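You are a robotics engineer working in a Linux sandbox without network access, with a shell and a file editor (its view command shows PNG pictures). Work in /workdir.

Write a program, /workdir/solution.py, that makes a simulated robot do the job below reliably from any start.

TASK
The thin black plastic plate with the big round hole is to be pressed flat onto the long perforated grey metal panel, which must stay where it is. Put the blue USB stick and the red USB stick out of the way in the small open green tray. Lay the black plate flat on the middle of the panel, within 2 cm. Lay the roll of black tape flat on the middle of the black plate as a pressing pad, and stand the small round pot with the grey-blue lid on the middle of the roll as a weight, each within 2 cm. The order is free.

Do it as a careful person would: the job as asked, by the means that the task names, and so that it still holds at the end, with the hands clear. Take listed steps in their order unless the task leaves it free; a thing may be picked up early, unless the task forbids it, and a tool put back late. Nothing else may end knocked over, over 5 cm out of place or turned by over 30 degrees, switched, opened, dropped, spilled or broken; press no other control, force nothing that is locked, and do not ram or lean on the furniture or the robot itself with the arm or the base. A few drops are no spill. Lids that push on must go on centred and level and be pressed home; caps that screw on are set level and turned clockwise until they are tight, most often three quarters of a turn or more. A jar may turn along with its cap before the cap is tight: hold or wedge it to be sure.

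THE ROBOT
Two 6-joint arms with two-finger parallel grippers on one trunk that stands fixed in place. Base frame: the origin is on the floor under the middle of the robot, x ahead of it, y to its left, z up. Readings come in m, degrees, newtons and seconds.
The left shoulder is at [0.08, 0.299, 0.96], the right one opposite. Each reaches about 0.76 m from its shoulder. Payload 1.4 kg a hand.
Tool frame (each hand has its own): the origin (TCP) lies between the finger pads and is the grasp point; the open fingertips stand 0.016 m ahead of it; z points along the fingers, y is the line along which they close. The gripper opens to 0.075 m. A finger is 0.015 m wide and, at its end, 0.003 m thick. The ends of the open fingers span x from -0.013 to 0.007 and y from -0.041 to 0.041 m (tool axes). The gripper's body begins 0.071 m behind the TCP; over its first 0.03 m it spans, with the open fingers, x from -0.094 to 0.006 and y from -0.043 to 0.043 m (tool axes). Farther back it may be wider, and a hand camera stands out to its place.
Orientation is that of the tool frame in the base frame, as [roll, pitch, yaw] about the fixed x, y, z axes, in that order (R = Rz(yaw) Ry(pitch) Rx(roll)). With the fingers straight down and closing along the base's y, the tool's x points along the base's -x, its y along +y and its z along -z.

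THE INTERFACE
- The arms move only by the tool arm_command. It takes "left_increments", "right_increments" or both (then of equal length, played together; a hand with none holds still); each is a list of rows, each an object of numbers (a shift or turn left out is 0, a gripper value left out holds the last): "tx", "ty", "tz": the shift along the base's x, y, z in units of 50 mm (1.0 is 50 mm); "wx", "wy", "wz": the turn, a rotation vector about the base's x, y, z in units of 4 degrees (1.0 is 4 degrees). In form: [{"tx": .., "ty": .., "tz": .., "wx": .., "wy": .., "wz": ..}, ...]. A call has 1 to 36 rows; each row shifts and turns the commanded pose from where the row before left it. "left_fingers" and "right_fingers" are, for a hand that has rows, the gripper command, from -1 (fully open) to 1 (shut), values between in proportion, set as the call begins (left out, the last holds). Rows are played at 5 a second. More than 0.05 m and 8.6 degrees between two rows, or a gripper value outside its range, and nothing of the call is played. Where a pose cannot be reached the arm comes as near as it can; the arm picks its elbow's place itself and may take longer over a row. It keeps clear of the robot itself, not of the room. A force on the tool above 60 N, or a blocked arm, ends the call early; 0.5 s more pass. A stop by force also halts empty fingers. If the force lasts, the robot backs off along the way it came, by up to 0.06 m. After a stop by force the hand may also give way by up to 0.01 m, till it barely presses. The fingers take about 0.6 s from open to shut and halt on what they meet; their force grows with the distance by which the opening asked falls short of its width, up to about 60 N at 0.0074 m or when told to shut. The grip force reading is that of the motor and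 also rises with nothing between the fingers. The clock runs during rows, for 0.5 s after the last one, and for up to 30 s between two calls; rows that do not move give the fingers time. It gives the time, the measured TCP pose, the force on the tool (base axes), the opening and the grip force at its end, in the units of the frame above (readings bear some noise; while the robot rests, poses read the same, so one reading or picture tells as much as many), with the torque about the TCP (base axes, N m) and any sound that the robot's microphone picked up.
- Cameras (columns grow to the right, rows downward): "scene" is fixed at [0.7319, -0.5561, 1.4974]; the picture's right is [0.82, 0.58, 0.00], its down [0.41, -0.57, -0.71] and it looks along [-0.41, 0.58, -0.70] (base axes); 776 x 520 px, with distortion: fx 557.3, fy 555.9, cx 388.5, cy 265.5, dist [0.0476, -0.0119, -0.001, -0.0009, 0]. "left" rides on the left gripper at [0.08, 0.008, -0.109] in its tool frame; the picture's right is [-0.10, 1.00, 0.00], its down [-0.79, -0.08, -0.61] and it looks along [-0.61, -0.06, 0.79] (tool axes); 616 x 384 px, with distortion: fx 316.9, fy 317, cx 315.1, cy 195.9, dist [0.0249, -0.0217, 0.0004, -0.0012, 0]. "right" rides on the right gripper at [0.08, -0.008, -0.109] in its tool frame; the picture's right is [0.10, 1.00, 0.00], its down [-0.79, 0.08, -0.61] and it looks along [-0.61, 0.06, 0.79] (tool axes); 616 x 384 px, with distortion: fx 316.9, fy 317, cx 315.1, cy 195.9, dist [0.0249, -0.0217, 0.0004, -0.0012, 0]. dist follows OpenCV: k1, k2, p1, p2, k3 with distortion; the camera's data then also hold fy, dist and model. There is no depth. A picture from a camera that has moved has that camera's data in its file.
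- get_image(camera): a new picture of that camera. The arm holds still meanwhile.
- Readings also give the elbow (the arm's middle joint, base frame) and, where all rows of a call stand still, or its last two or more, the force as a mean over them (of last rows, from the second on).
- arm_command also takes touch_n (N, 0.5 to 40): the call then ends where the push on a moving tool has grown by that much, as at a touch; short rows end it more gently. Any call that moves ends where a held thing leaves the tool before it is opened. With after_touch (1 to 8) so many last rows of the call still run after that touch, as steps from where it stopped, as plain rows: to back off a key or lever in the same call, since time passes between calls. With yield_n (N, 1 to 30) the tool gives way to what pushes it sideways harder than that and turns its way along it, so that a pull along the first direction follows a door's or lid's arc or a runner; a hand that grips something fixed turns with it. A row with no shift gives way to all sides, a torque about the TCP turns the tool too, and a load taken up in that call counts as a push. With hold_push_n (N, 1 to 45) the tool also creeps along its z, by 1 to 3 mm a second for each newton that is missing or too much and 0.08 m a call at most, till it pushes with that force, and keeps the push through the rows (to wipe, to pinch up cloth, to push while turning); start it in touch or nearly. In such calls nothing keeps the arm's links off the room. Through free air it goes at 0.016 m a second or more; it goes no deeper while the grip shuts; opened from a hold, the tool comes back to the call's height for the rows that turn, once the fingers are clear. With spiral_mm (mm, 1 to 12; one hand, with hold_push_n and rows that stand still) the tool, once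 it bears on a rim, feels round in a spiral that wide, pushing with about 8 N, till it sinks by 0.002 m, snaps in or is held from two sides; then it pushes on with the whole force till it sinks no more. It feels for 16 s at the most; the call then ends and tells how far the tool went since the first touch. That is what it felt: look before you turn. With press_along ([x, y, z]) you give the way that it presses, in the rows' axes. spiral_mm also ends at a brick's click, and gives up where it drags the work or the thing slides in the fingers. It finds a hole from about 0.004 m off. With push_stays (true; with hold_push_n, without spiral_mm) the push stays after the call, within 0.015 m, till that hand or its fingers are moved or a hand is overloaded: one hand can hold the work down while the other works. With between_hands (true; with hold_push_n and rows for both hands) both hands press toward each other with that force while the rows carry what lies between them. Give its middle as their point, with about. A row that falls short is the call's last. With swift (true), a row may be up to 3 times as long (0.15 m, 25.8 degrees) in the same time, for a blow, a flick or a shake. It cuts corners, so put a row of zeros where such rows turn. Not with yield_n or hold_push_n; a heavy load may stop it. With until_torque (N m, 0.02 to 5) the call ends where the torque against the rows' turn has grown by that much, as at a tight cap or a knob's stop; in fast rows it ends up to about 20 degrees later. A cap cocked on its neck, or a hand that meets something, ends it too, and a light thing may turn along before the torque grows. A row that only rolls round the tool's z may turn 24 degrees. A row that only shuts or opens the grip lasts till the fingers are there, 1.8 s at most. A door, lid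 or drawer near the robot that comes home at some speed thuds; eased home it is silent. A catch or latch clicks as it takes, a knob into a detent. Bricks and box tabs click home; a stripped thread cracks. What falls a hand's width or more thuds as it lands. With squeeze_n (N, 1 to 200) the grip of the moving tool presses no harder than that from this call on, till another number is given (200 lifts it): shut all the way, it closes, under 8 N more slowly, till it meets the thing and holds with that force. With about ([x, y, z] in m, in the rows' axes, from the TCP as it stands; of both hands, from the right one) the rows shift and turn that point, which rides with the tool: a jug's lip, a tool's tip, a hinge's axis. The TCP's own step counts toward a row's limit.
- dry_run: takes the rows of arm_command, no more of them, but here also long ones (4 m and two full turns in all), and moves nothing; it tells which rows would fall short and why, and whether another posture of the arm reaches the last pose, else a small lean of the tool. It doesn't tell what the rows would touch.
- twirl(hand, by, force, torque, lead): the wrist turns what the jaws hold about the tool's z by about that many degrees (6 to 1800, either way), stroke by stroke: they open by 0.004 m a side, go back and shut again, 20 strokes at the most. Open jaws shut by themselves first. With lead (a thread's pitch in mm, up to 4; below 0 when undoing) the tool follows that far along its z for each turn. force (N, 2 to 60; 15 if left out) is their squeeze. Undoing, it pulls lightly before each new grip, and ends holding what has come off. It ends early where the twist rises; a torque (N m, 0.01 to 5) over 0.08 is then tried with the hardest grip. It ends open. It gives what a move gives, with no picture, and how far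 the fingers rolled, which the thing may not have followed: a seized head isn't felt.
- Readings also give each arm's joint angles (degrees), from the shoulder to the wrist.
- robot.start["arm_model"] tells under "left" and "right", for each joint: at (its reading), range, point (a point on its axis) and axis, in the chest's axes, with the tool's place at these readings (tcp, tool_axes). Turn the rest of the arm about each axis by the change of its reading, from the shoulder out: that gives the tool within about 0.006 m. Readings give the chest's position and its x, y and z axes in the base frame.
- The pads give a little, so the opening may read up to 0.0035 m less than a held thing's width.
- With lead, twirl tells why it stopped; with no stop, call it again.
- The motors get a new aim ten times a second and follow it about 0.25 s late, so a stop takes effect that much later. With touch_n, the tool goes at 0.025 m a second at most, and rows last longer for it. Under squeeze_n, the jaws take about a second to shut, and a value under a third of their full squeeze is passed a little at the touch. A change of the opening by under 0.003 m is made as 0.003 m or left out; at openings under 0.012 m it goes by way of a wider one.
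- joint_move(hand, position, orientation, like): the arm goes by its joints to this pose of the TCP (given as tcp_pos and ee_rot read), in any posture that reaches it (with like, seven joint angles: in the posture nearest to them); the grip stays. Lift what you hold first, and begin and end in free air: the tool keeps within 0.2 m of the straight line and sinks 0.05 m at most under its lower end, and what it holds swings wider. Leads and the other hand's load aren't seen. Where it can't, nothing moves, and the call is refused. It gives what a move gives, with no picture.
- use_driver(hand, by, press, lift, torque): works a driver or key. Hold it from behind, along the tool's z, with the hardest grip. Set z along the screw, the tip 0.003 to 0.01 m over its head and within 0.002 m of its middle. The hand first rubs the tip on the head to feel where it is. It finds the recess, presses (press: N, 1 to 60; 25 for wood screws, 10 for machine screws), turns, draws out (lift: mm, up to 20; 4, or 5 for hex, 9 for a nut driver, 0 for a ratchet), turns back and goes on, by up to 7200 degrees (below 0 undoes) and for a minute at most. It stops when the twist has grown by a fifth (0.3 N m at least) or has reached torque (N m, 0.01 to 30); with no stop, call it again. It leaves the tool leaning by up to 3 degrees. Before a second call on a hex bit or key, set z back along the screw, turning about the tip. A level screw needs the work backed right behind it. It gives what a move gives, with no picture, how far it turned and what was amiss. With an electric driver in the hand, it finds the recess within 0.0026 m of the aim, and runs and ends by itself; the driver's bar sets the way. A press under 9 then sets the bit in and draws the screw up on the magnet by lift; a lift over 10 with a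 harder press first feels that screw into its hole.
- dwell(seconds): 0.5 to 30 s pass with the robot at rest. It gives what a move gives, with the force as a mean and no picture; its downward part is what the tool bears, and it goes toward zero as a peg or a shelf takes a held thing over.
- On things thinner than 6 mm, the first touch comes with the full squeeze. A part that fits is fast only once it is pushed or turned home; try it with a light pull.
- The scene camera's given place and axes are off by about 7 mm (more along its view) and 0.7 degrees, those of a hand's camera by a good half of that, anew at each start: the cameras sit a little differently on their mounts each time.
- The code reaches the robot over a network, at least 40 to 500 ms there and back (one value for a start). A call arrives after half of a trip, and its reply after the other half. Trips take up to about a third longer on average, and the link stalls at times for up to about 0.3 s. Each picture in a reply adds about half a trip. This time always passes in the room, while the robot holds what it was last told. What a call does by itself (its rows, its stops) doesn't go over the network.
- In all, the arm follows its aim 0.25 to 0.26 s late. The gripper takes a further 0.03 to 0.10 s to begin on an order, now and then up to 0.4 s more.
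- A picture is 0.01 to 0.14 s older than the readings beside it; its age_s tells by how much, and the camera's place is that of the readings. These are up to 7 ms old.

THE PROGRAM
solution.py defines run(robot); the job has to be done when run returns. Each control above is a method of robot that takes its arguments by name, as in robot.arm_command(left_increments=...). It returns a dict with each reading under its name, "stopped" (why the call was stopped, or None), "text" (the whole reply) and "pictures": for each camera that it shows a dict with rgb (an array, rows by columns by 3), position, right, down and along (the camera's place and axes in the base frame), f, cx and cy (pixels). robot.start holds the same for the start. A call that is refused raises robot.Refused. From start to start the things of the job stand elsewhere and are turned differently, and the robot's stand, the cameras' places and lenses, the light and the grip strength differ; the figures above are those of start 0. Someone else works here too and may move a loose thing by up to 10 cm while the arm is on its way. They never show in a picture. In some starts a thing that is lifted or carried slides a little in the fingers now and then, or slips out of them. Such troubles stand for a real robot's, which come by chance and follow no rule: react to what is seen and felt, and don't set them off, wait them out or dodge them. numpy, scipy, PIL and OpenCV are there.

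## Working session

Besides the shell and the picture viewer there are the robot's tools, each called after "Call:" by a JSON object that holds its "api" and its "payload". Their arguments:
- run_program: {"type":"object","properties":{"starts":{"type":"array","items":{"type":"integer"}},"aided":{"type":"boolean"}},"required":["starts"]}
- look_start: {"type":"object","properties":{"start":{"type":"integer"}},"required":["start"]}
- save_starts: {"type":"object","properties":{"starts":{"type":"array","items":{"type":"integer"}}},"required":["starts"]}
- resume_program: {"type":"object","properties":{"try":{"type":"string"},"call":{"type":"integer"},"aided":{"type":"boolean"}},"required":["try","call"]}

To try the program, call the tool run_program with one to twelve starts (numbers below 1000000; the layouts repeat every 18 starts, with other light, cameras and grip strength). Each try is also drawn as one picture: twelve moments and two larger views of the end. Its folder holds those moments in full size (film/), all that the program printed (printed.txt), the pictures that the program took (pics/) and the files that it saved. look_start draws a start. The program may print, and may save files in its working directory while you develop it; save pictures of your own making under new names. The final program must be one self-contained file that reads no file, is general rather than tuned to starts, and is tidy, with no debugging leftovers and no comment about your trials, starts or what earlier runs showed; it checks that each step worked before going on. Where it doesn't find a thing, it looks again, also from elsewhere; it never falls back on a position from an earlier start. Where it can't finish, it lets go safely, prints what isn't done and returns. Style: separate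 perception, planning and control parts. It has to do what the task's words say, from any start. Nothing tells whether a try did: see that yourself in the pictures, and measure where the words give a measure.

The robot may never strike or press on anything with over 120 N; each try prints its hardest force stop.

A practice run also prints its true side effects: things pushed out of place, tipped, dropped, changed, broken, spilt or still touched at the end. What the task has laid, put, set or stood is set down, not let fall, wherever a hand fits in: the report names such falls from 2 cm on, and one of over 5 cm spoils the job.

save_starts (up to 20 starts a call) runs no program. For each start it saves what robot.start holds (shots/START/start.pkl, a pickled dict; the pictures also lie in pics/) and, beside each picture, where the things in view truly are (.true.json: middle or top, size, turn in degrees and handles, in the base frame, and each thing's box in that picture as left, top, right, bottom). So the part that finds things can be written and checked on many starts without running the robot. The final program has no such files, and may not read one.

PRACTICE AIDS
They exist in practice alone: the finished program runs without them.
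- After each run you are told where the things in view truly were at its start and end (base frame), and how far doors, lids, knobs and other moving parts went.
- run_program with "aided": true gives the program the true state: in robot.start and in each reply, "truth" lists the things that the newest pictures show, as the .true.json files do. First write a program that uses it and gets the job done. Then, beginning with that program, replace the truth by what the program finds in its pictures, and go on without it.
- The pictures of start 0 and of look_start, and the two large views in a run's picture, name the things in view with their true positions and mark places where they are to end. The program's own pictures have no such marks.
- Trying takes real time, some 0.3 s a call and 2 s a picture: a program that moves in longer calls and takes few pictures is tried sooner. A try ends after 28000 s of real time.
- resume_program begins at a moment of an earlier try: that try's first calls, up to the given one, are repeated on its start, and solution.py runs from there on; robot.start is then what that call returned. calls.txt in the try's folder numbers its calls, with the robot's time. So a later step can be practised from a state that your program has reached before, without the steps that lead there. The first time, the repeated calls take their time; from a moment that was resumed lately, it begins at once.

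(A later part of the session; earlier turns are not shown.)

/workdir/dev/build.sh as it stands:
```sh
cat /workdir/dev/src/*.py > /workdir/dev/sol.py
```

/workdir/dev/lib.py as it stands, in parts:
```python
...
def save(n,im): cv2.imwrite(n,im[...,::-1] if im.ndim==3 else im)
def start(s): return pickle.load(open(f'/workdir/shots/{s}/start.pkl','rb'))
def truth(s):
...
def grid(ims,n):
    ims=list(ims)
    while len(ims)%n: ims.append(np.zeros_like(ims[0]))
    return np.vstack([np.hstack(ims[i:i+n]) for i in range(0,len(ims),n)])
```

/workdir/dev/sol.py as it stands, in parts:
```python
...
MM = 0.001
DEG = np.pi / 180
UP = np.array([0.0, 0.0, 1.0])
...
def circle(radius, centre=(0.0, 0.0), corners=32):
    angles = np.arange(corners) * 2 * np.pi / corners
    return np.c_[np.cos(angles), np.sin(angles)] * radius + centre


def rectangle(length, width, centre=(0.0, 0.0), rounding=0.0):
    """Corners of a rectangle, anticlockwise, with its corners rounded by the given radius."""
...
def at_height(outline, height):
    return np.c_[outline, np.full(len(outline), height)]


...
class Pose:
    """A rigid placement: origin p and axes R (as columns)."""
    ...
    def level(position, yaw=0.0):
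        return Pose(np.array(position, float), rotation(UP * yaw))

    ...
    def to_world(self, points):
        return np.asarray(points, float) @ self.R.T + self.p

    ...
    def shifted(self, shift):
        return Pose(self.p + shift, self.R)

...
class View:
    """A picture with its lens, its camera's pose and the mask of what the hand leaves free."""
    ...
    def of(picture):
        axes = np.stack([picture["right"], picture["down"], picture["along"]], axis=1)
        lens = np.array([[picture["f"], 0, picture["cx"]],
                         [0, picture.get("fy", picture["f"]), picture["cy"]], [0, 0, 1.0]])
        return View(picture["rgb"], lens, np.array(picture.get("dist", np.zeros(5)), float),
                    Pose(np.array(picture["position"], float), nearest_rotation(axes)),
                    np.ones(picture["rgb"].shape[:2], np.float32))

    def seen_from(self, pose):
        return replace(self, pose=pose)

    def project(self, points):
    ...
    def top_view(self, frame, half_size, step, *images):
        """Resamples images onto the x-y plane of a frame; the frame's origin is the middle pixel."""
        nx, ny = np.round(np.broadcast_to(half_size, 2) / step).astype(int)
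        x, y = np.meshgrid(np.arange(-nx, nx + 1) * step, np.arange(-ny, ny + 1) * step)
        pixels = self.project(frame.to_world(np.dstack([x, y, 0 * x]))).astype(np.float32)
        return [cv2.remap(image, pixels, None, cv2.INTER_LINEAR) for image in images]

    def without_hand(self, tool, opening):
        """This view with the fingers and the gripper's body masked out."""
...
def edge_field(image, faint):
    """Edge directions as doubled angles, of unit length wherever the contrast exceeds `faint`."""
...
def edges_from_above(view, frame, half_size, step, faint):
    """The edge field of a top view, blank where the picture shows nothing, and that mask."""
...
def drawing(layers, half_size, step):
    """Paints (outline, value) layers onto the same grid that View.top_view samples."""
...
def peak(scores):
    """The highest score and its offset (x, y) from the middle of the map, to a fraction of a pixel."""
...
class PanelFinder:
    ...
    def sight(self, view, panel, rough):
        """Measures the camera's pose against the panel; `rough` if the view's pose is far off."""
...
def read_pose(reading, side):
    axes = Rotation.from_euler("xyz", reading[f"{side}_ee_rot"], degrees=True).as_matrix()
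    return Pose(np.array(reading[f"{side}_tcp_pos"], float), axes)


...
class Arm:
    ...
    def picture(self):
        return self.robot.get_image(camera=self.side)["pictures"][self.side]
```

Call:
{"api": "run_program", "payload": {"starts": [0], "aided": true}}

```text
start 0: the program ran to its end; ended at 177 s after 95 calls; force stops 0; side effects: none; picture: runs/006_start0/film.png
truly, at the start (base frame, m): usb stick middle [0.517, 0.194, 0.728], turned 90.0 degrees; green sorting tray top [0.589, 0.445, 0.723], turned -133.0 degrees; usb stick middle [0.426, 0.234, 0.728], turned 90.0 degrees; black fan cover middle [0.362, 0.401, 0.723], turned 90.0 degrees; keyboard backing plate middle [0.45, 0.083, 0.722], turned 90.0 degrees; insulating tape middle [0.359, -0.243, 0.731], turned -26.0 degrees; thermal paste pot middle [0.458, -0.286, 0.734], turned 90.0 degrees; broken white clip middle [0.444, -0.041, 0.725], turned 100.0 degrees; paste spreader middle [0.415, 0.524, 0.724], turned 165.0 degrees; paste pot lid middle [0.458, -0.286, 0.748], turned 90.0 degrees; green sorting tray middle [0.589, 0.445, 0.736], turned -133.0 degrees; black brush middle [0.416, 0.634, 0.728], turned 172.0 degrees
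truly, at the end (base frame, m): usb stick middle [0.517, 0.194, 0.728], turned 90.0 degrees; green sorting tray top [0.589, 0.445, 0.723], turned -133.0 degrees; usb stick middle [0.426, 0.234, 0.728], turned 90.0 degrees; black fan cover middle [0.42, 0.401, 0.723], turned 91.0 degrees; keyboard backing plate middle [0.45, 0.083, 0.722], turned 90.0 degrees; insulating tape middle [0.359, -0.243, 0.731], turned -26.0 degrees; thermal paste pot middle [0.458, -0.286, 0.734], turned 90.0 degrees; paste pot lid middle [0.458, -0.286, 0.748], turned 90.0 degrees; paste spreader middle [0.415, 0.524, 0.724], turned 165.0 degrees; white connector middle [0.675, -0.261, 0.919], turned 131.0 degrees; green sorting tray middle [0.589, 0.445, 0.736], turned -133.0 degrees; power jack lead middle [0.712, -0.344, 0.917]; black brush middle [0.416, 0.634, 0.728], turned 172.0 degrees; alcohol spray trigger middle [0.594, 0.644, 0.902], turned to -0.0 degrees (shut 0.0, open 20.0)
truly, parts that move: top middle drawer unit drawer slides from 0 (shut) to 455 (open) mm: 0 at the start, 0 to 0 on the way, 0 at the end; laptop lid turns from 0 (shut) to 125 (open) degrees: -0 at the start, -0 to -0 on the way, -0 at the end; alcohol spray trigger turns from 0 (shut) to 20 (open) degrees: -0 at the start, -0 to -0 on the way, -0 at the end
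 -1.5]
opening 0.03
      settle [-2.1 -1.  -6.2] [-0.1  0.7  0. ] [-0.2, 0.0, 1.3]
      settle [2.2 1.5 2.3] [ 0.1 -0.3 -0.1] [-4.2, -0.1, 2.2]
      settle [-2.  -0.6 -1. ] [ 0.   0.1 -0.2] [-0.1, -0.9, 0.0]
      settle [1.7 0.2 2.6] [-0.1 -0.   0.1] [3.2, -0.1, -1.6]
      settle [ 0.2 -0.3 -0.4] [ 0.1 -0.3  0. ] [-0.2, -0.5, -1.6]
   z 11.4 [0.6 0.4] [-2.0, -1.1, 2.2]
   z 7.9 [-0.4  0.5] [-1.9, 0.1, 1.3]
   z 5.2 [0.8 0.4] [-0.8, -1.1, 1.9]
   z 3.1 [0.9 0.3] [-0.4, -0.4, 2.0]
   z 3.0 [0.9 0.2] [-1.9, 0.2, 3.3]
   z 2.7 [0.9 0.6] [-2.2, 0.0, 5.2]
   z 2.6 [1.  0.4] [-4.9, 0.5, 6.9]
   z 2.5 [0.8 0.3] [-5.2, -0.2, 9.9]
   z 2.5 [0.9 0.7] [-5.1, -0.5, 9.7]
      settle [ 0.1 -0.1 -1.1] [-0.4 -0.1  0.3] [3.7, 0.7, -0.4]
      settle [1.1 0.3 1.3] [ 0.1  0.2 -0.1] [1.2, -0.4, -0.2]
      settle [-0.7  0.1 -0.9] [ 0.   0.2 -0.1] [-3.1, -1.7, -1.0]
      settle [-0.2 -0.4 -0.5] [0.  0.1 0.3] [-1.6, -0.7, 0.3]
opening 0.03
      settle [-0.4 -0.3 -2.8] [ 0.2  0.2 -0.1] [1.3, -0.8, 1.7]
      settle [-1.   0.3 -0.4] [ 0.1  0.3 -0.1] [0.6, 0.2, 2.3]
      settle [-1.  -0.2 -0.4] [-0.3  0.3 -0.1] [-2.0, -0.1, 1.0]
      settle [ 0.6 -1.4 -0. ] [-0.2 -0.4  0.2] [-2.1, -0.3, 1.4]
      settle [0.  0.4 0.1] [-0.2  0.   0.3] [1.9, 0.0, -0.2]
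   z 9.2 [-0.8 -1.1] [-1.2, 0.2, 1.8]
   z 4.9 [-2.8 -1. ] [-0.5, 1.3, 1.0]
   z 3.1 [-2.3 -1.4] [-4.2, 0.4, 4.5]
   z 3.0 [-2.3 -1.3] [-2.9, 0.7, 5.1]
   z 2.7 [-2.3 -1.4] [-4.5, 0.6, 7.6]
   z 2.6 [-2.3 -1.3] [-6.2, 0.7, 10.6]
   z 2.5 [-2.3 -1.4] [-6.7, 0.6, 13.4]
   z 2.3 [-2.3 -1.3] [-8.7, -0.2, 15.3]
   z 2.1 [-2.3 -1.3] [-11.1, -1.6, 18.1]
the right arm cannot reach a pose -10
the right arm cannot reach a pose -80
the right arm cannot reach a pose 35
right 23 [49.3 33.6 93.4 24.9 98.7 17.1]
the right arm cannot reach a pose -10
tips [-4.7  3.2 -8.1  3.2]
[ 0.1  0.4 -0.   0.9 -0.7 -5. ] [13.6 -4.7  3.4  2.3  1.4 -1.9]
      settle [ 1.9 -1.8  4.7] [ 0.3 -0.8 -0.7] [3.9, 0.8, -1.5]
      settle [-0.5  0.1 -0.4] [ 0.1 -0.1 -0.1] [2.7, 2.7, -1.3]
opening 0.0304
      settle [-1.3 -0.2 -4.4] [-0.1  0.5 -0.1] [0.5, 1.1, 1.2]
      settle [ 0.3 -0.3  0.8] [-0.  -0.1 -0.2] [-3.5, -0.5, 1.6]
   z 8.9 [-0.6  0.1] [-2.3, -1.0, 2.5]
   z 5.3 [-0.5  0. ] [-2.6, -1.1, 2.8]
   z 2.8 [-0.2  0.6] [-1.6, -0.6, 1.6]
   z 1.3 [0.2 0.8] [-2.4, -0.5, 3.2]
   z 1.1 [0.2 0.8] [-3.3, -1.6, 5.2]
   z 0.8 [0.2 0.8] [-5.9, -1.5, 6.3]
   z 0.6 [0.2 0.9] [-6.8, -2.0, 9.3]
   z 0.2 [0.2 0.6] [-9.1, -4.7, 11.8]
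   z 0.1 [0.1 0.8] [-8.7, -2.6, 14.1]
```

```bash
cd /workdir/dev; head -16 ../runs/006_start0/printed.txt; python3 - <<'EOF'
from sol import *
import pickle,lib
T,V=pickle.load(open('../runs/006_start0/log.pkl','rb'))
ims=[];raw=[]
H={'cover':.725,'tray':.751,'red':.732,'blue':.732,'tape':.74,'pot':.752}
for n,v in V:
    t=T[n]; fr=Pose.level([*t['centre'][:2],H[n]],t['yaw']*DEG)
    if n=='cover': fr=fr.shifted([0.03,0,0])
    hs=0.09 if n=='cover' else 0.06
    im,=v.top_view(fr,hs,hs/180,v.rgb); im=(np.clip(im/200,0,1)**0.7*255).astype(np.uint8)
    for k in range(0,361,20 if n=='cover' else 30): cv2.line(im,(k,0),(k,6),(255,255,0)); cv2.line(im,(0,k),(6,k),(255,255,0))
    cv2.drawMarker(im,(180,180),(0,255,255),0,10); ims.append(im)
print([n for n,v in V]); lib.save('/tmp/a.png',lib.grid(ims,4))
EOF
```

```text
left 35 [33.8 21.7 86.6 61.5 93.7 23.5]
the left arm cannot reach a pose -80
the left arm cannot reach a pose 35
left 32 [ 28.7  16.4 123.6  13.3  88.4  -1.7]
left 35 [28.3 52.3 67.7 56.5 90.  17.6]
tips [-2.9 -3.  -5.8 -2.8]
[ 0.9 -1.1 -0.2 -1.2  1.4  1.2] [-3.2  1.4 -0.2  1.7 -0.2 -8.7]
the left arm cannot reach a pose tray 0
the left arm cannot reach a pose tray 80
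      settle [0.8 0.7 4.7] [-0.2 -0.6  0.1] [4.0, -1.1, -1.3]
      settle [0.6 0.3 0.4] [-0.2 -0.2  0.1] [4.1, -0.5, -1.5]
opening 0.03
      settle [-2.1 -1.  -6.2] [-0.1  0.7  0. ] [-0.2, 0.0, 1.3]
      settle [2.2 1.5 2.3] [ 0.1 -0.3 -0.1] [-4.2, -0.1, 2.2]
      settle [-2.  -0.6 -1. ] [ 0.   0.1 -0.2] [-0.1, -0.9, 0.0]
      settle [1.7 0.2 2.6] [-0.1 -0.   0.1] [3.2, -0.1, -1.6]
['cover', 'cover', 'cover', 'tray', 'red', 'red', 'red', 'blue', 'tape', 'tape', 'tape', 'pot', 'pot', 'pot']
```

View /tmp/a.png

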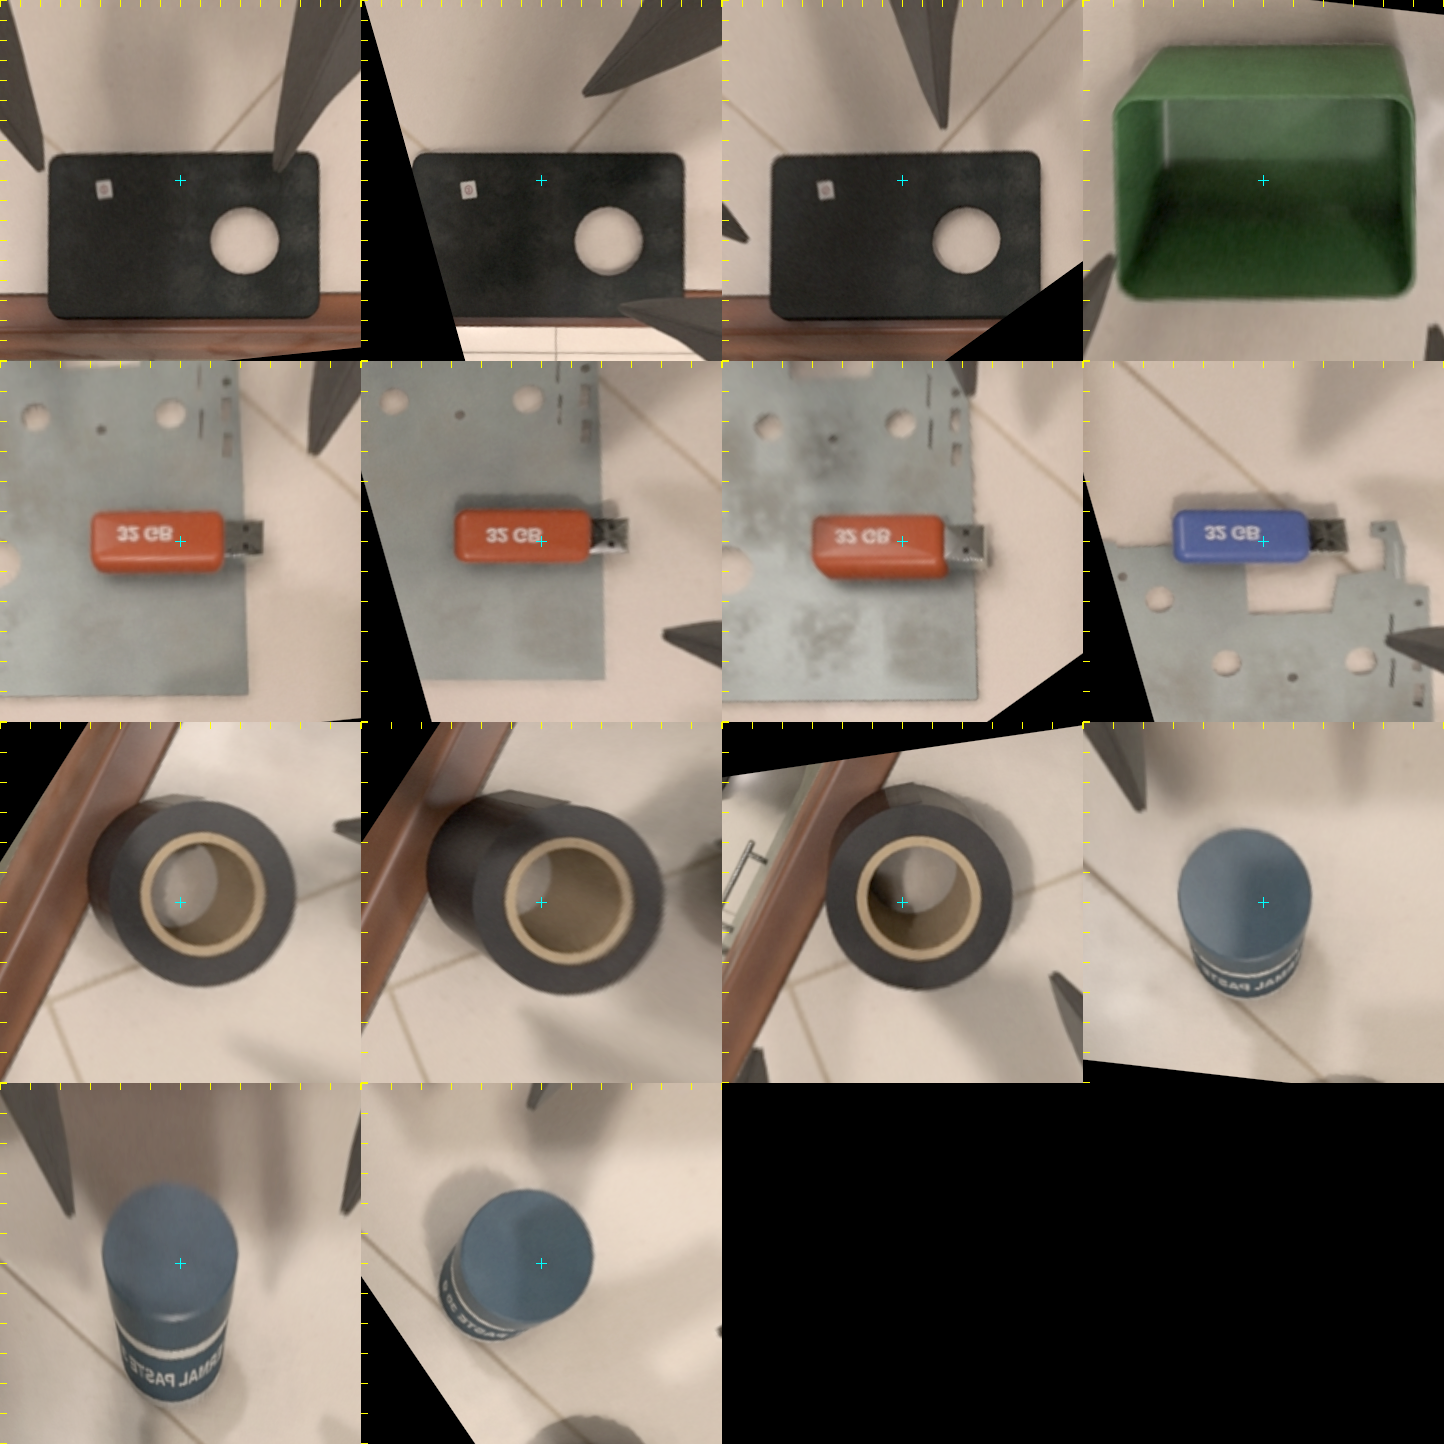

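```bash
cd /workdir/dev; cat > mkviews.py <<'EOF'
from sol import *
import pickle,lib
S=pickle.load(open('sights.pkl','rb'))
def start_views():
    for (s,c),sg in S.items():
        if sg is None: continue
        st=lib.start(s); v=View.of(st['pictures'][c]); T=lib.truth(s)
        if 'tray' not in T and s%18 in (2,6):
            for o in (s%18,s%18+18):
                if 'tray' in lib.truth(o): pass
        if c!='scene':
            tool=read_pose(st,c); v=v.without_hand(tool,0.075)
        yield s,c,v.seen_from(sg.camera),T
EOF
cat > t5.py <<'EOF'
from mkviews import *
np.set_printoptions(precision=2,suppress=True,linewidth=170)
def white(v,z):
    rgb,free=v.top_view(Pose.level([0.46,0.05,z]),(0.16,0.5),0.005,v.rgb,v.free); px=rgb[free>0.99].astype(float); l=px.sum(1)
    lo,hi=np.percentile(l,(55,90)); return np.median(px[(l>=lo)&(l<=hi)],0)
pts={'red':[(-.022,.003),(.006,0),(.01,-.003)],'blue':[(-.022,.003),(.006,0),(.01,-.003)],'plate':[(0,0),(-.04,.02),(.03,-.03),(.058,0)],'tray':[(0,0),(.02,.01),(-.02,-.01)],'tape':[(.026,0),(-.026,0),(0,.026),(0,-.026)],'core':[(.019,0),(-.019,0),(0,.019),(0,-.019)],'pot':[(0,0),(.01,0),(0,.01)],'panel':[(0,.04),(.04,.02),(-.06,.01),(.12,.0)],'paste spreader':[(0,0),(.02,0)],'table':[(0,.085),(.1,.085),(-.2,0),(.21,0),(0,-.1),(-.15,-.1)]}
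D={k:[] for k in pts}
for s,c,v,T in start_views():
    w=white(v,T['panel']['centre'][2])
    for k,P in pts.items():
        t=T.get({'core':'tape','table':'panel'}.get(k,k))
        if not t: continue
        z=t['foot_top_z'][1]+{'pot':.005,'tray':-.01}.get(k,0)
        uv=np.round(v.project(Pose.level([*t['centre'][:2],z],t['yaw']*DEG).to_world(at_height(np.array(P),0)))).astype(int)
        for u,r in uv:
            if 0<=u<v.rgb.shape[1] and 0<=r<v.rgb.shape[0] and v.free[r,u]:
                f=np.log((cv2.blur(v.rgb[max(r-1,0):r+2,max(u-1,0):u+2].astype(float),(1,1)).mean((0,1)))/w+0.08)-np.log(1.08); D[k].append([f.mean(),f[0]-f[1],f[2]-f[1]])
im=np.full((700,1400,3),255,np.uint8); col=dict(zip(pts,[(255,0,0),(0,0,255),(0,0,0),(0,160,0),(140,80,160),(230,160,0),(0,170,200),(150,150,150),(255,0,255),(200,200,0)]))
for k in D:
    A=np.array(D[k]); print(k.ljust(8),len(A),'L',np.percentile(A[:,0],(3,15,50,85,97)),'r-g',np.percentile(A[:,1],(3,15,50,85,97)),'b-g',np.percentile(A[:,2],(3,15,50,85,97)))
    for L,a,b in A:
        cv2.circle(im,(int(300+a*250),int(400-b*300)),2,col[k],-1); cv2.circle(im,(int(1050+(b-a)*220),int(100-L*250)),2,col[k],-1)
lib.save('/tmp/a.png',im)
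EOF
python3 t5.py
```

```text
red      317 L [-0.83 -0.77 -0.62 -0.42 -0.14] r-g [0.37 0.55 0.72 0.91 1.02] b-g [-0.41 -0.19  0.02  0.16  0.3 ]
blue     203 L [-0.78 -0.69 -0.56 -0.46 -0.32] r-g [-0.34 -0.3  -0.23 -0.15 -0.09] b-g [0.19 0.36 0.44 0.51 0.57]
plate    345 L [-1.77 -1.67 -1.54 -1.38 -1.3 ] r-g [-0.11 -0.09 -0.06 -0.04 -0.01] b-g [-0.06 -0.03  0.    0.03  0.05]
tray     176 L [-1.37 -1.15 -0.88 -0.74 -0.64] r-g [-0.46 -0.4  -0.34 -0.28 -0.19] b-g [-0.33 -0.27 -0.21 -0.16 -0.1 ]
tape     274 L [-1.73 -1.3  -0.96 -0.66 -0.48] r-g [-0.05 -0.03  0.    0.05  0.13] b-g [-0.13 -0.04  0.02  0.06  0.07]
core     272 L [-1.4  -0.81 -0.5  -0.27 -0.13] r-g [0.02 0.03 0.06 0.1  0.13] b-g [-0.18 -0.14 -0.09 -0.05 -0.02]
pot      214 L [-1.03 -0.89 -0.71 -0.41 -0.31] r-g [-0.27 -0.24 -0.17 -0.11 -0.09] b-g [0.08 0.11 0.15 0.19 0.23]
panel    388 L [-0.53 -0.4  -0.25 -0.01  0.2 ] r-g [-0.12 -0.1  -0.08 -0.06 -0.04] b-g [-0.01  0.01  0.03  0.06  0.07]
paste spreader 141 L [-0.65 -0.56 -0.43 -0.29 -0.09] r-g [-0.6  -0.53 -0.4  -0.3  -0.24] b-g [0.2  0.25 0.31 0.37 0.45]
table    581 L [-1.16 -0.51 -0.03  0.09  0.15] r-g [-0.01  0.    0.01  0.03  0.04] b-g [-0.07 -0.04 -0.01  0.01  0.02]
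```

View /tmp/a.png

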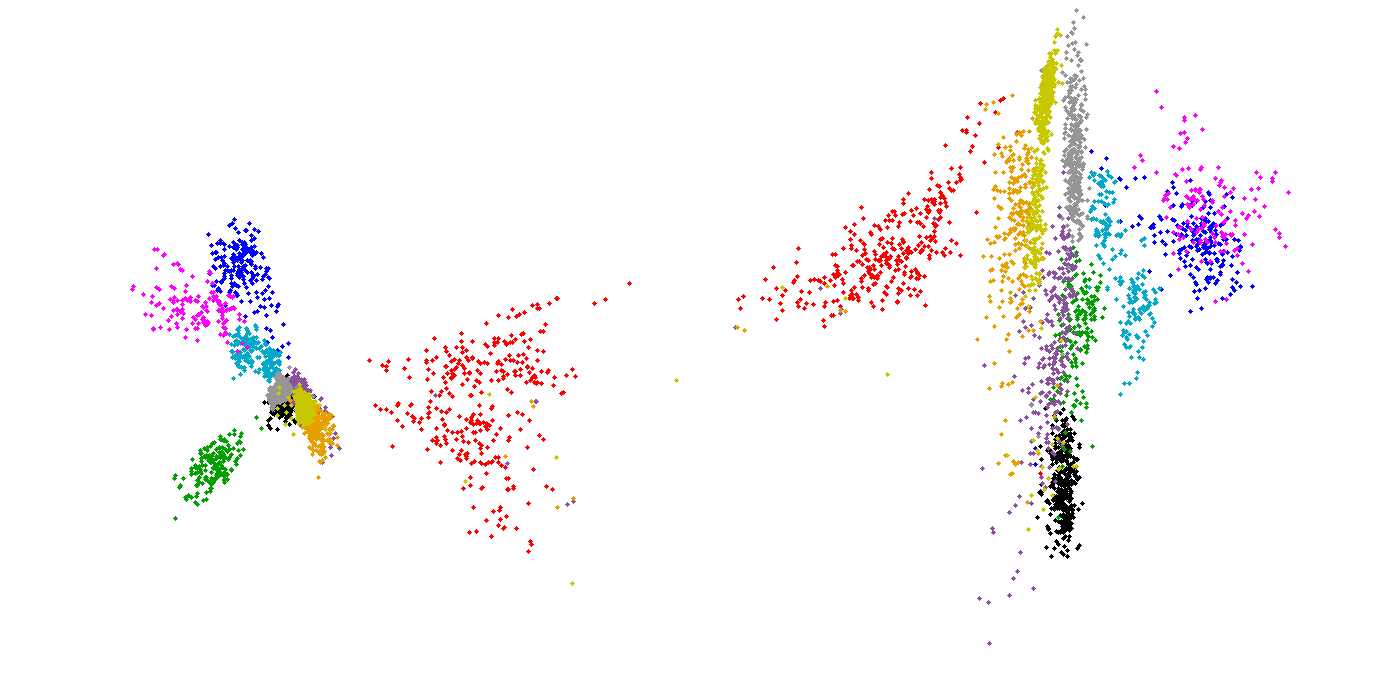

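```bash
cd /workdir/dev; cat > src/25_kinds.py <<'EOF'

@dataclass(frozen=True, eq=False)
class Prism:
    outline: np.ndarray
    bottom: float
    top: float

    @property
    def corners(self):
        return np.vstack([at_height(self.outline, self.bottom), at_height(self.outline, self.top)])


@dataclass(frozen=True, eq=False)
class Kind:
    """What a loose thing looks like. Its frame lies in its underside, x along its length."""
    name: str
    colour: str
    body: Prism
    extra: Prism = None
    markings: tuple = ()
    hole: np.ndarray = None
    symmetry: float = 2 * np.pi

    @property
    def height(self):
        return self.body.top

    @property
    def corners(self):
        return np.vstack([part.corners for part in (self.body, self.extra) if part])

    @property
    def radius(self):
        return np.linalg.norm(self.corners[:, :2], axis=1).max()


STICK_BODY = Prism(MM * rectangle(44.5, 17.5, (-6.8, 0), 2.5), 1.2 * MM, 8.2 * MM)
STICK_PLUG = Prism(MM * rectangle(14, 12, (22, 0)), 2.3 * MM, 6.7 * MM)
PLATE_HOLE, PLATE_HOLE_RADIUS = MM * np.array([30.3, 2.3]), 17 * MM
TRAY_INSIDE, TRAY_FLOOR = MM * np.array([96, 66]), 2 * MM

RED_STICK = Kind("red USB stick", "red", STICK_BODY, STICK_PLUG)
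BLUE_STICK = Kind("blue USB stick", "blue", STICK_BODY, STICK_PLUG)
TRAY = Kind("green tray", "green", Prism(MM * rectangle(100, 70, rounding=8), 0, 30 * MM),
            markings=(MM * rectangle(98, 68, rounding=7),), symmetry=np.pi)
PLATE = Kind("black plate", "black", Prism(MM * rectangle(135, 82, rounding=6), 0, 4 * MM),
             hole=circle(PLATE_HOLE_RADIUS, PLATE_HOLE))
TAPE = Kind("tape roll", "dark", Prism(circle(31 * MM), 0, 19 * MM),
            markings=(circle(31 * MM), circle(20.7 * MM), circle(17.5 * MM)), symmetry=0.0)
POT = Kind("pot", "slate", Prism(circle(22.5 * MM), 22 * MM, 31 * MM), Prism(circle(21.5 * MM), 0, 22 * MM),
           symmetry=0.0)
STICKS = (RED_STICK, BLUE_STICK)

EOF
cat > src/35_find.py <<'EOF'

def table_colour(view, panel):
    """The colour of the lit table top beside the panel, as this camera renders it."""
    rgb, free = view.top_view(panel, (0.5, 0.14), 5 * MM, view.rgb, view.free)
    bare = drawing([(rectangle(0.37, 0.16), 1)], (0.5, 0.14), 5 * MM) < 0.5
    pixels = rgb[bare & (free > 0.99)].astype(np.float32)
    brightness = pixels.sum(1)
    low, high = np.percentile(brightness, (55, 90))
    return np.median(pixels[(brightness >= low) & (brightness <= high)], axis=0)


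def ramp(values, start, end):
    return np.clip((values - start) / (end - start), 0, 1)


def colour_cue(colour, rgb, free, table, step):
    """How much each pixel of a top view looks like the named colour, from 0 to 1."""
    logs = np.log(cv2.GaussianBlur(rgb.astype(np.float32), (0, 0), 0.7) / table + 0.08) - np.log(1.08)
    light, red, blue = logs.mean(2), logs[..., 0] - logs[..., 1], logs[..., 2] - logs[..., 1]
    if colour == "red":
        return ramp(red, 0.15, 0.45)
    if colour == "blue":
        return ramp(blue, 0.12, 0.32) * ramp(blue + red, -0.08, 0.08)
    if colour == "green":
        return ramp(-red - blue, 0.12, 0.32) * ramp(-blue, -0.03, 0.05)
    if colour == "slate":
        return ramp(blue - red, 0.1, 0.22) * ramp(blue - red, 0.7, 0.55) * ramp(blue, 0.0, 0.07)
    neutral = ramp(np.hypot(red, blue), 0.3, 0.18)
    if colour == "black":
        return ramp(light, -0.65, -1.15) * neutral
    size = int(0.09 / step)
    surroundings = ndimage.maximum_filter(np.where(free > 0.99, light, -3), size)
    surroundings = ndimage.minimum_filter(np.where(free > 0.99, surroundings, 3), size)
    return ramp(surroundings - light, 0.15, 0.5) * neutral


@dataclass(frozen=True, eq=False)
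class Found:
    """A thing's pose, how well its colour and its edges matched, and the share of it in sight."""
    pose: Pose
    colour: float
    edges: float
    visible: float

    @property
    def score(self):
        return (self.colour + self.edges) / 2


class ThingFinder:
    """Finds things that lie flat by matching their models to a top view of one picture."""
    RIM = 6 * MM

    def __init__(self, view, table):
        self.view, self.table = view, table

    def cue(self, kind, frame, half_size, step):
        rgb, free = self.view.top_view(frame, half_size, step, self.view.rgb, self.view.free)
        free = (free > 0.99).astype(np.float32)
        return (colour_cue(kind.colour, rgb, free, self.table, step) * free).astype(np.float32), free

    def candidates(self, kind, centre, spread, count=5):
        """Places with a patch of the thing's colour and about its size, best first."""
        step = 3 * MM
        cue, _ = self.cue(kind, Pose.level(centre + UP * kind.height), np.add(spread, kind.radius), step)
        width = np.ptp(kind.body.outline, axis=0).mean() / step
        response = cv2.GaussianBlur(cue, (0, 0), 0.25 * width) - cv2.GaussianBlur(cue, (0, 0), 0.8 * width)
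        rows, columns = np.nonzero((response == ndimage.maximum_filter(response, int(width))) & (response > 0.05))
        order = np.argsort(-response[rows, columns])[:count]
        offsets = (np.c_[columns, rows][order] - np.array(cue.shape[::-1]) // 2) * step
        return centre + at_height(offsets, 0.0)

    def templates(self, kind, pose, half_size, step):
        """Where the thing's colour, its surroundings and its edges would show in the top view."""
        eye = self.view.pose.p - pose.p

        def cast(points):
            points = points @ pose.R.T
            flat = eye + (points - eye) * ((kind.height - eye[2]) / (points[:, 2:] - eye[2]))
            return cv2.convexHull(flat[:, :2].astype(np.float32))[:, 0]

        body = [(cast(kind.body.corners), 1)]
        if kind.hole is not None:
            rims = [cast(at_height(kind.hole, z)) for z in (0, kind.height)]
            body.append((cv2.intersectConvexConvex(*rims)[1][:, 0], 0))
        extra = [(cast(kind.extra.corners), 2)] if kind.extra else []
        markings = [(cast(at_height(line, kind.height)), 2 + index % 2) for index, line in enumerate(kind.markings)]
        inside, whole = drawing(body, half_size, step), drawing(extra + body, half_size, step).clip(0, 1)
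        reach = 2 * int(self.RIM / step) + 1
        outside = cv2.dilate(whole, cv2.getStructuringElement(cv2.MORPH_ELLIPSE, (reach, reach))) - whole
        return inside, outside, edge_field(drawing(extra + body + markings, half_size, step), 0.1)

    def fit(self, kind, centre, yaws, spread, step):
        """The best match among the given yaws, within `spread` of a place."""
        def match(image, template):
            return cv2.matchTemplate(image, template, cv2.TM_CCORR)

        eye = self.view.pose.p - centre
        slant = np.linalg.norm(eye[:2]) / max(eye[2] - kind.height, 0.02)
        half_size = step * np.ceil((kind.radius + self.RIM + kind.height * min(slant, 3)) / step + 2)
        window, frame = half_size + step * np.ceil(spread / step), Pose.level(centre + UP * kind.height)
        cue, free = self.cue(kind, frame, window, step)
        field, sharp = edges_from_above(self.view, frame, window, step, 0.025)
        best = None
        for yaw in yaws:
            inside, outside, edges = self.templates(kind, Pose.level(centre, yaw), half_size, step)
            weight = (edges ** 2).sum(2)
            visible = match(sharp, weight) / weight.sum()
            colour = (match(cue, inside) / np.maximum(match(free, inside), 0.6 * inside.sum())
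                      - match(cue, outside) / np.maximum(match(free, outside), 0.6 * outside.sum()))
            edge = match(field, edges) / (np.maximum(visible, 0.6) * weight.sum())
            score, offset = peak((colour + edge) / 2)
            if best is None or score > best.score:
                column, row = np.round(offset).astype(int) + len(edge) // 2
                best = Found(Pose.level(centre + [*offset * step, 0], yaw),
                             *(float(scores[row, column]) for scores in (colour, edge, visible)))
        return best

    def polish(self, kind, found):
        for turns, spread, step in ((np.arange(-2, 3) * 3 * DEG, 5 * MM, 1.2 * MM),
                                    (np.arange(-2, 3) * DEG, 2.4 * MM, 0.8 * MM)):
            found = self.fit(kind, found.pose.p, found.pose.yaw + (turns if kind.symmetry else np.zeros(1)), spread, step)
        return found

    def near(self, kind, centre, spread=30 * MM):
        """The best match close to a place on the thing's support, whatever its quality."""
        yaws = np.arange(0, kind.symmetry, 9 * DEG) if kind.symmetry else [0.0]
        return self.fit(kind, np.asarray(centre, float), yaws, spread, 2 * MM)

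    def search(self, kind, centre, spread):
        """The best match in a region of the support, or None."""
        matches = [self.near(kind, place) for place in self.candidates(kind, np.asarray(centre, float), spread)]
        matches = sorted(matches, key=lambda found: -found.score)[:2]
        return max((self.polish(kind, found) for found in matches), key=lambda found: found.score, default=None)

EOF
sh build.sh; cat > t6.py <<'EOF'
from mkviews import *
import sys,time
KK=dict(red=RED_STICK,blue=BLUE_STICK,tray=TRAY,plate=PLATE,tape=TAPE,pot=POT)
R=[]
for n,(s,c,v,T) in enumerate(start_views()):
    if n%2!=int(sys.argv[1]): continue
    p=T['panel']; panel=Pose.level([*p['centre'][:2],p['foot_top_z'][1]],p['yaw']*DEG); f=ThingFinder(v,table_colour(v,panel))
    for k,K in KK.items():
        if k not in T: continue
        t=T[k]; z=panel.p[2]-(0 if k in('red','blue') else .002); t0=time.time()
        r=f.search(K,[panel.p[0]+0.03,panel.p[1],z],(0.2,0.5))
        vis=f.fit(K,np.array([*t['centre'][:2],z]),[t['yaw']*DEG],0.002,0.002).visible
        if r: R.append((s,c,k,vis,r.visible,r.colour,r.edges,(r.pose.p-t['centre'])[:2]*1000,((r.pose.yaw-t['yaw']*DEG+K.symmetry/2)%K.symmetry-K.symmetry/2)/DEG if K.symmetry else 0,time.time()-t0))
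        else: R.append((s,c,k,vis,0,0,0,np.array([999,999]),0,0))
pickle.dump(R,open(f'r6_{sys.argv[1]}.pkl','wb'))
EOF
cat > t6r.py <<'EOF'
import pickle,numpy as np
np.set_printoptions(precision=2,suppress=True,linewidth=170)
R=sum([pickle.load(open(f'r6_{i}.pkl','rb')) for i in (0,1)],[])
for k in ('red','blue','tray','plate','tape','pot'):
    X=[r for r in R if r[2]==k]; G=[r for r in X if np.linalg.norm(r[7])<12 and abs(r[8])<20]; B=[r for r in X if not any(r is g for g in G)]
    V=[r for r in G if r[4]>0.7]
    print(k,len(G),'/',len(X),'t',np.mean([r[9] for r in X]).round(2),'col',np.percentile([r[5] for r in V],(0,5,50)),'edge',np.percentile([r[6] for r in V],(0,5,50)),'sum',np.percentile([(r[5]+r[6])/2 for r in V],(0,5,50)),'err',np.percentile([np.linalg.norm(r[7]) for r in V],(50,90,100)),'yaw',np.percentile([abs(r[8]) for r in V],(50,100)))
    print('   missed though visible',[(r[0],r[1][0],round(r[3],1),round(r[5],2),round(r[6],2),int(np.linalg.norm(r[7])),int(r[8])) for r in B if r[3]>0.6])
    print('   best false',[(r[0],r[1][0],round(r[4],1),round(r[5],2),round(r[6],2),int(np.linalg.norm(r[7]))) for r in sorted(B,key=lambda r:-r[5]-r[6])[:4]])
EOF
export OMP_NUM_THREADS=1; python3 t6.py 0 & python3 t6.py 1; wait; python3 t6r.py
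```

```text
Traceback (most recent call last):
  File "/workdir/dev/t6.py", line 11, in <module>
    r=f.search(K,[panel.p[0]+0.03,panel.p[1],z],(0.2,0.5))
  File "/workdir/dev/sol.py", line 545, in search
    matches = [self.near(kind, place) for place in self.candidates(kind, np.asarray(centre, float), spread)]
               ~~~~~~~~~^^^^^^^^^^^^^
  File "/workdir/dev/sol.py", line 541, in near
    return self.fit(kind, np.asarray(centre, float), yaws, spread, 2 * MM)
           ~~~~~~~~^^^^^^^^^^^^^^^^^^^^^^^^^^^^^^^^^^^^^^^^^^^^^^^^^^^^^^^
  File "/workdir/dev/sol.py", line 519, in fit
    inside, outside, edges = self.templates(kind, Pose.level(centre, yaw), half_size, step)
                             ~~~~~~~~~~~~~~^^^^^^^^^^^^^^^^^^^^^^^^^^^^^^^^^^^^^^^^^^^^^^^^
  File "/workdir/dev/sol.py", line 498, in templates
    body.append((cv2.intersectConvexConvex(*rims)[1][:, 0], 0))
                 ~~~~~~~~~~~~~~~~~~~~~~~~~~~~~~~~~~~^^^^^^
TypeError: 'NoneType' object is not subscriptable
Traceback (most recent call last):
  File "/workdir/dev/t6.py", line 11, in <module>
    r=f.search(K,[panel.p[0]+0.03,panel.p[1],z],(0.2,0.5))
  File "/workdir/dev/sol.py", line 545, in search
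    matches = [self.near(kind, place) for place in self.candidates(kind, np.asarray(centre, float), spread)]
               ~~~~~~~~~^^^^^^^^^^^^^
  File "/workdir/dev/sol.py", line 541, in near
    return self.fit(kind, np.asarray(centre, float), yaws, spread, 2 * MM)
           ~~~~~~~~^^^^^^^^^^^^^^^^^^^^^^^^^^^^^^^^^^^^^^^^^^^^^^^^^^^^^^^
  File "/workdir/dev/sol.py", line 519, in fit
    inside, outside, edges = self.templates(kind, Pose.level(centre, yaw), half_size, step)
                             ~~~~~~~~~~~~~~^^^^^^^^^^^^^^^^^^^^^^^^^^^^^^^^^^^^^^^^^^^^^^^^
  File "/workdir/dev/sol.py", line 498, in templates
    body.append((cv2.intersectConvexConvex(*rims)[1][:, 0], 0))
                 ~~~~~~~~~~~~~~~~~~~~~~~~~~~~~~~~~~~^^^^^^
TypeError: 'NoneType' object is not subscriptable
Traceback (most recent call last):
  File "/workdir/dev/t6r.py", line 3, in <module>
    R=sum([pickle.load(open(f'r6_{i}.pkl','rb')) for i in (0,1)],[])
                       ~~~~^^^^^^^^^^^^^^^^^^^^
FileNotFoundError: [Errno 2] No such file or directory: 'r6_0.pkl'
```

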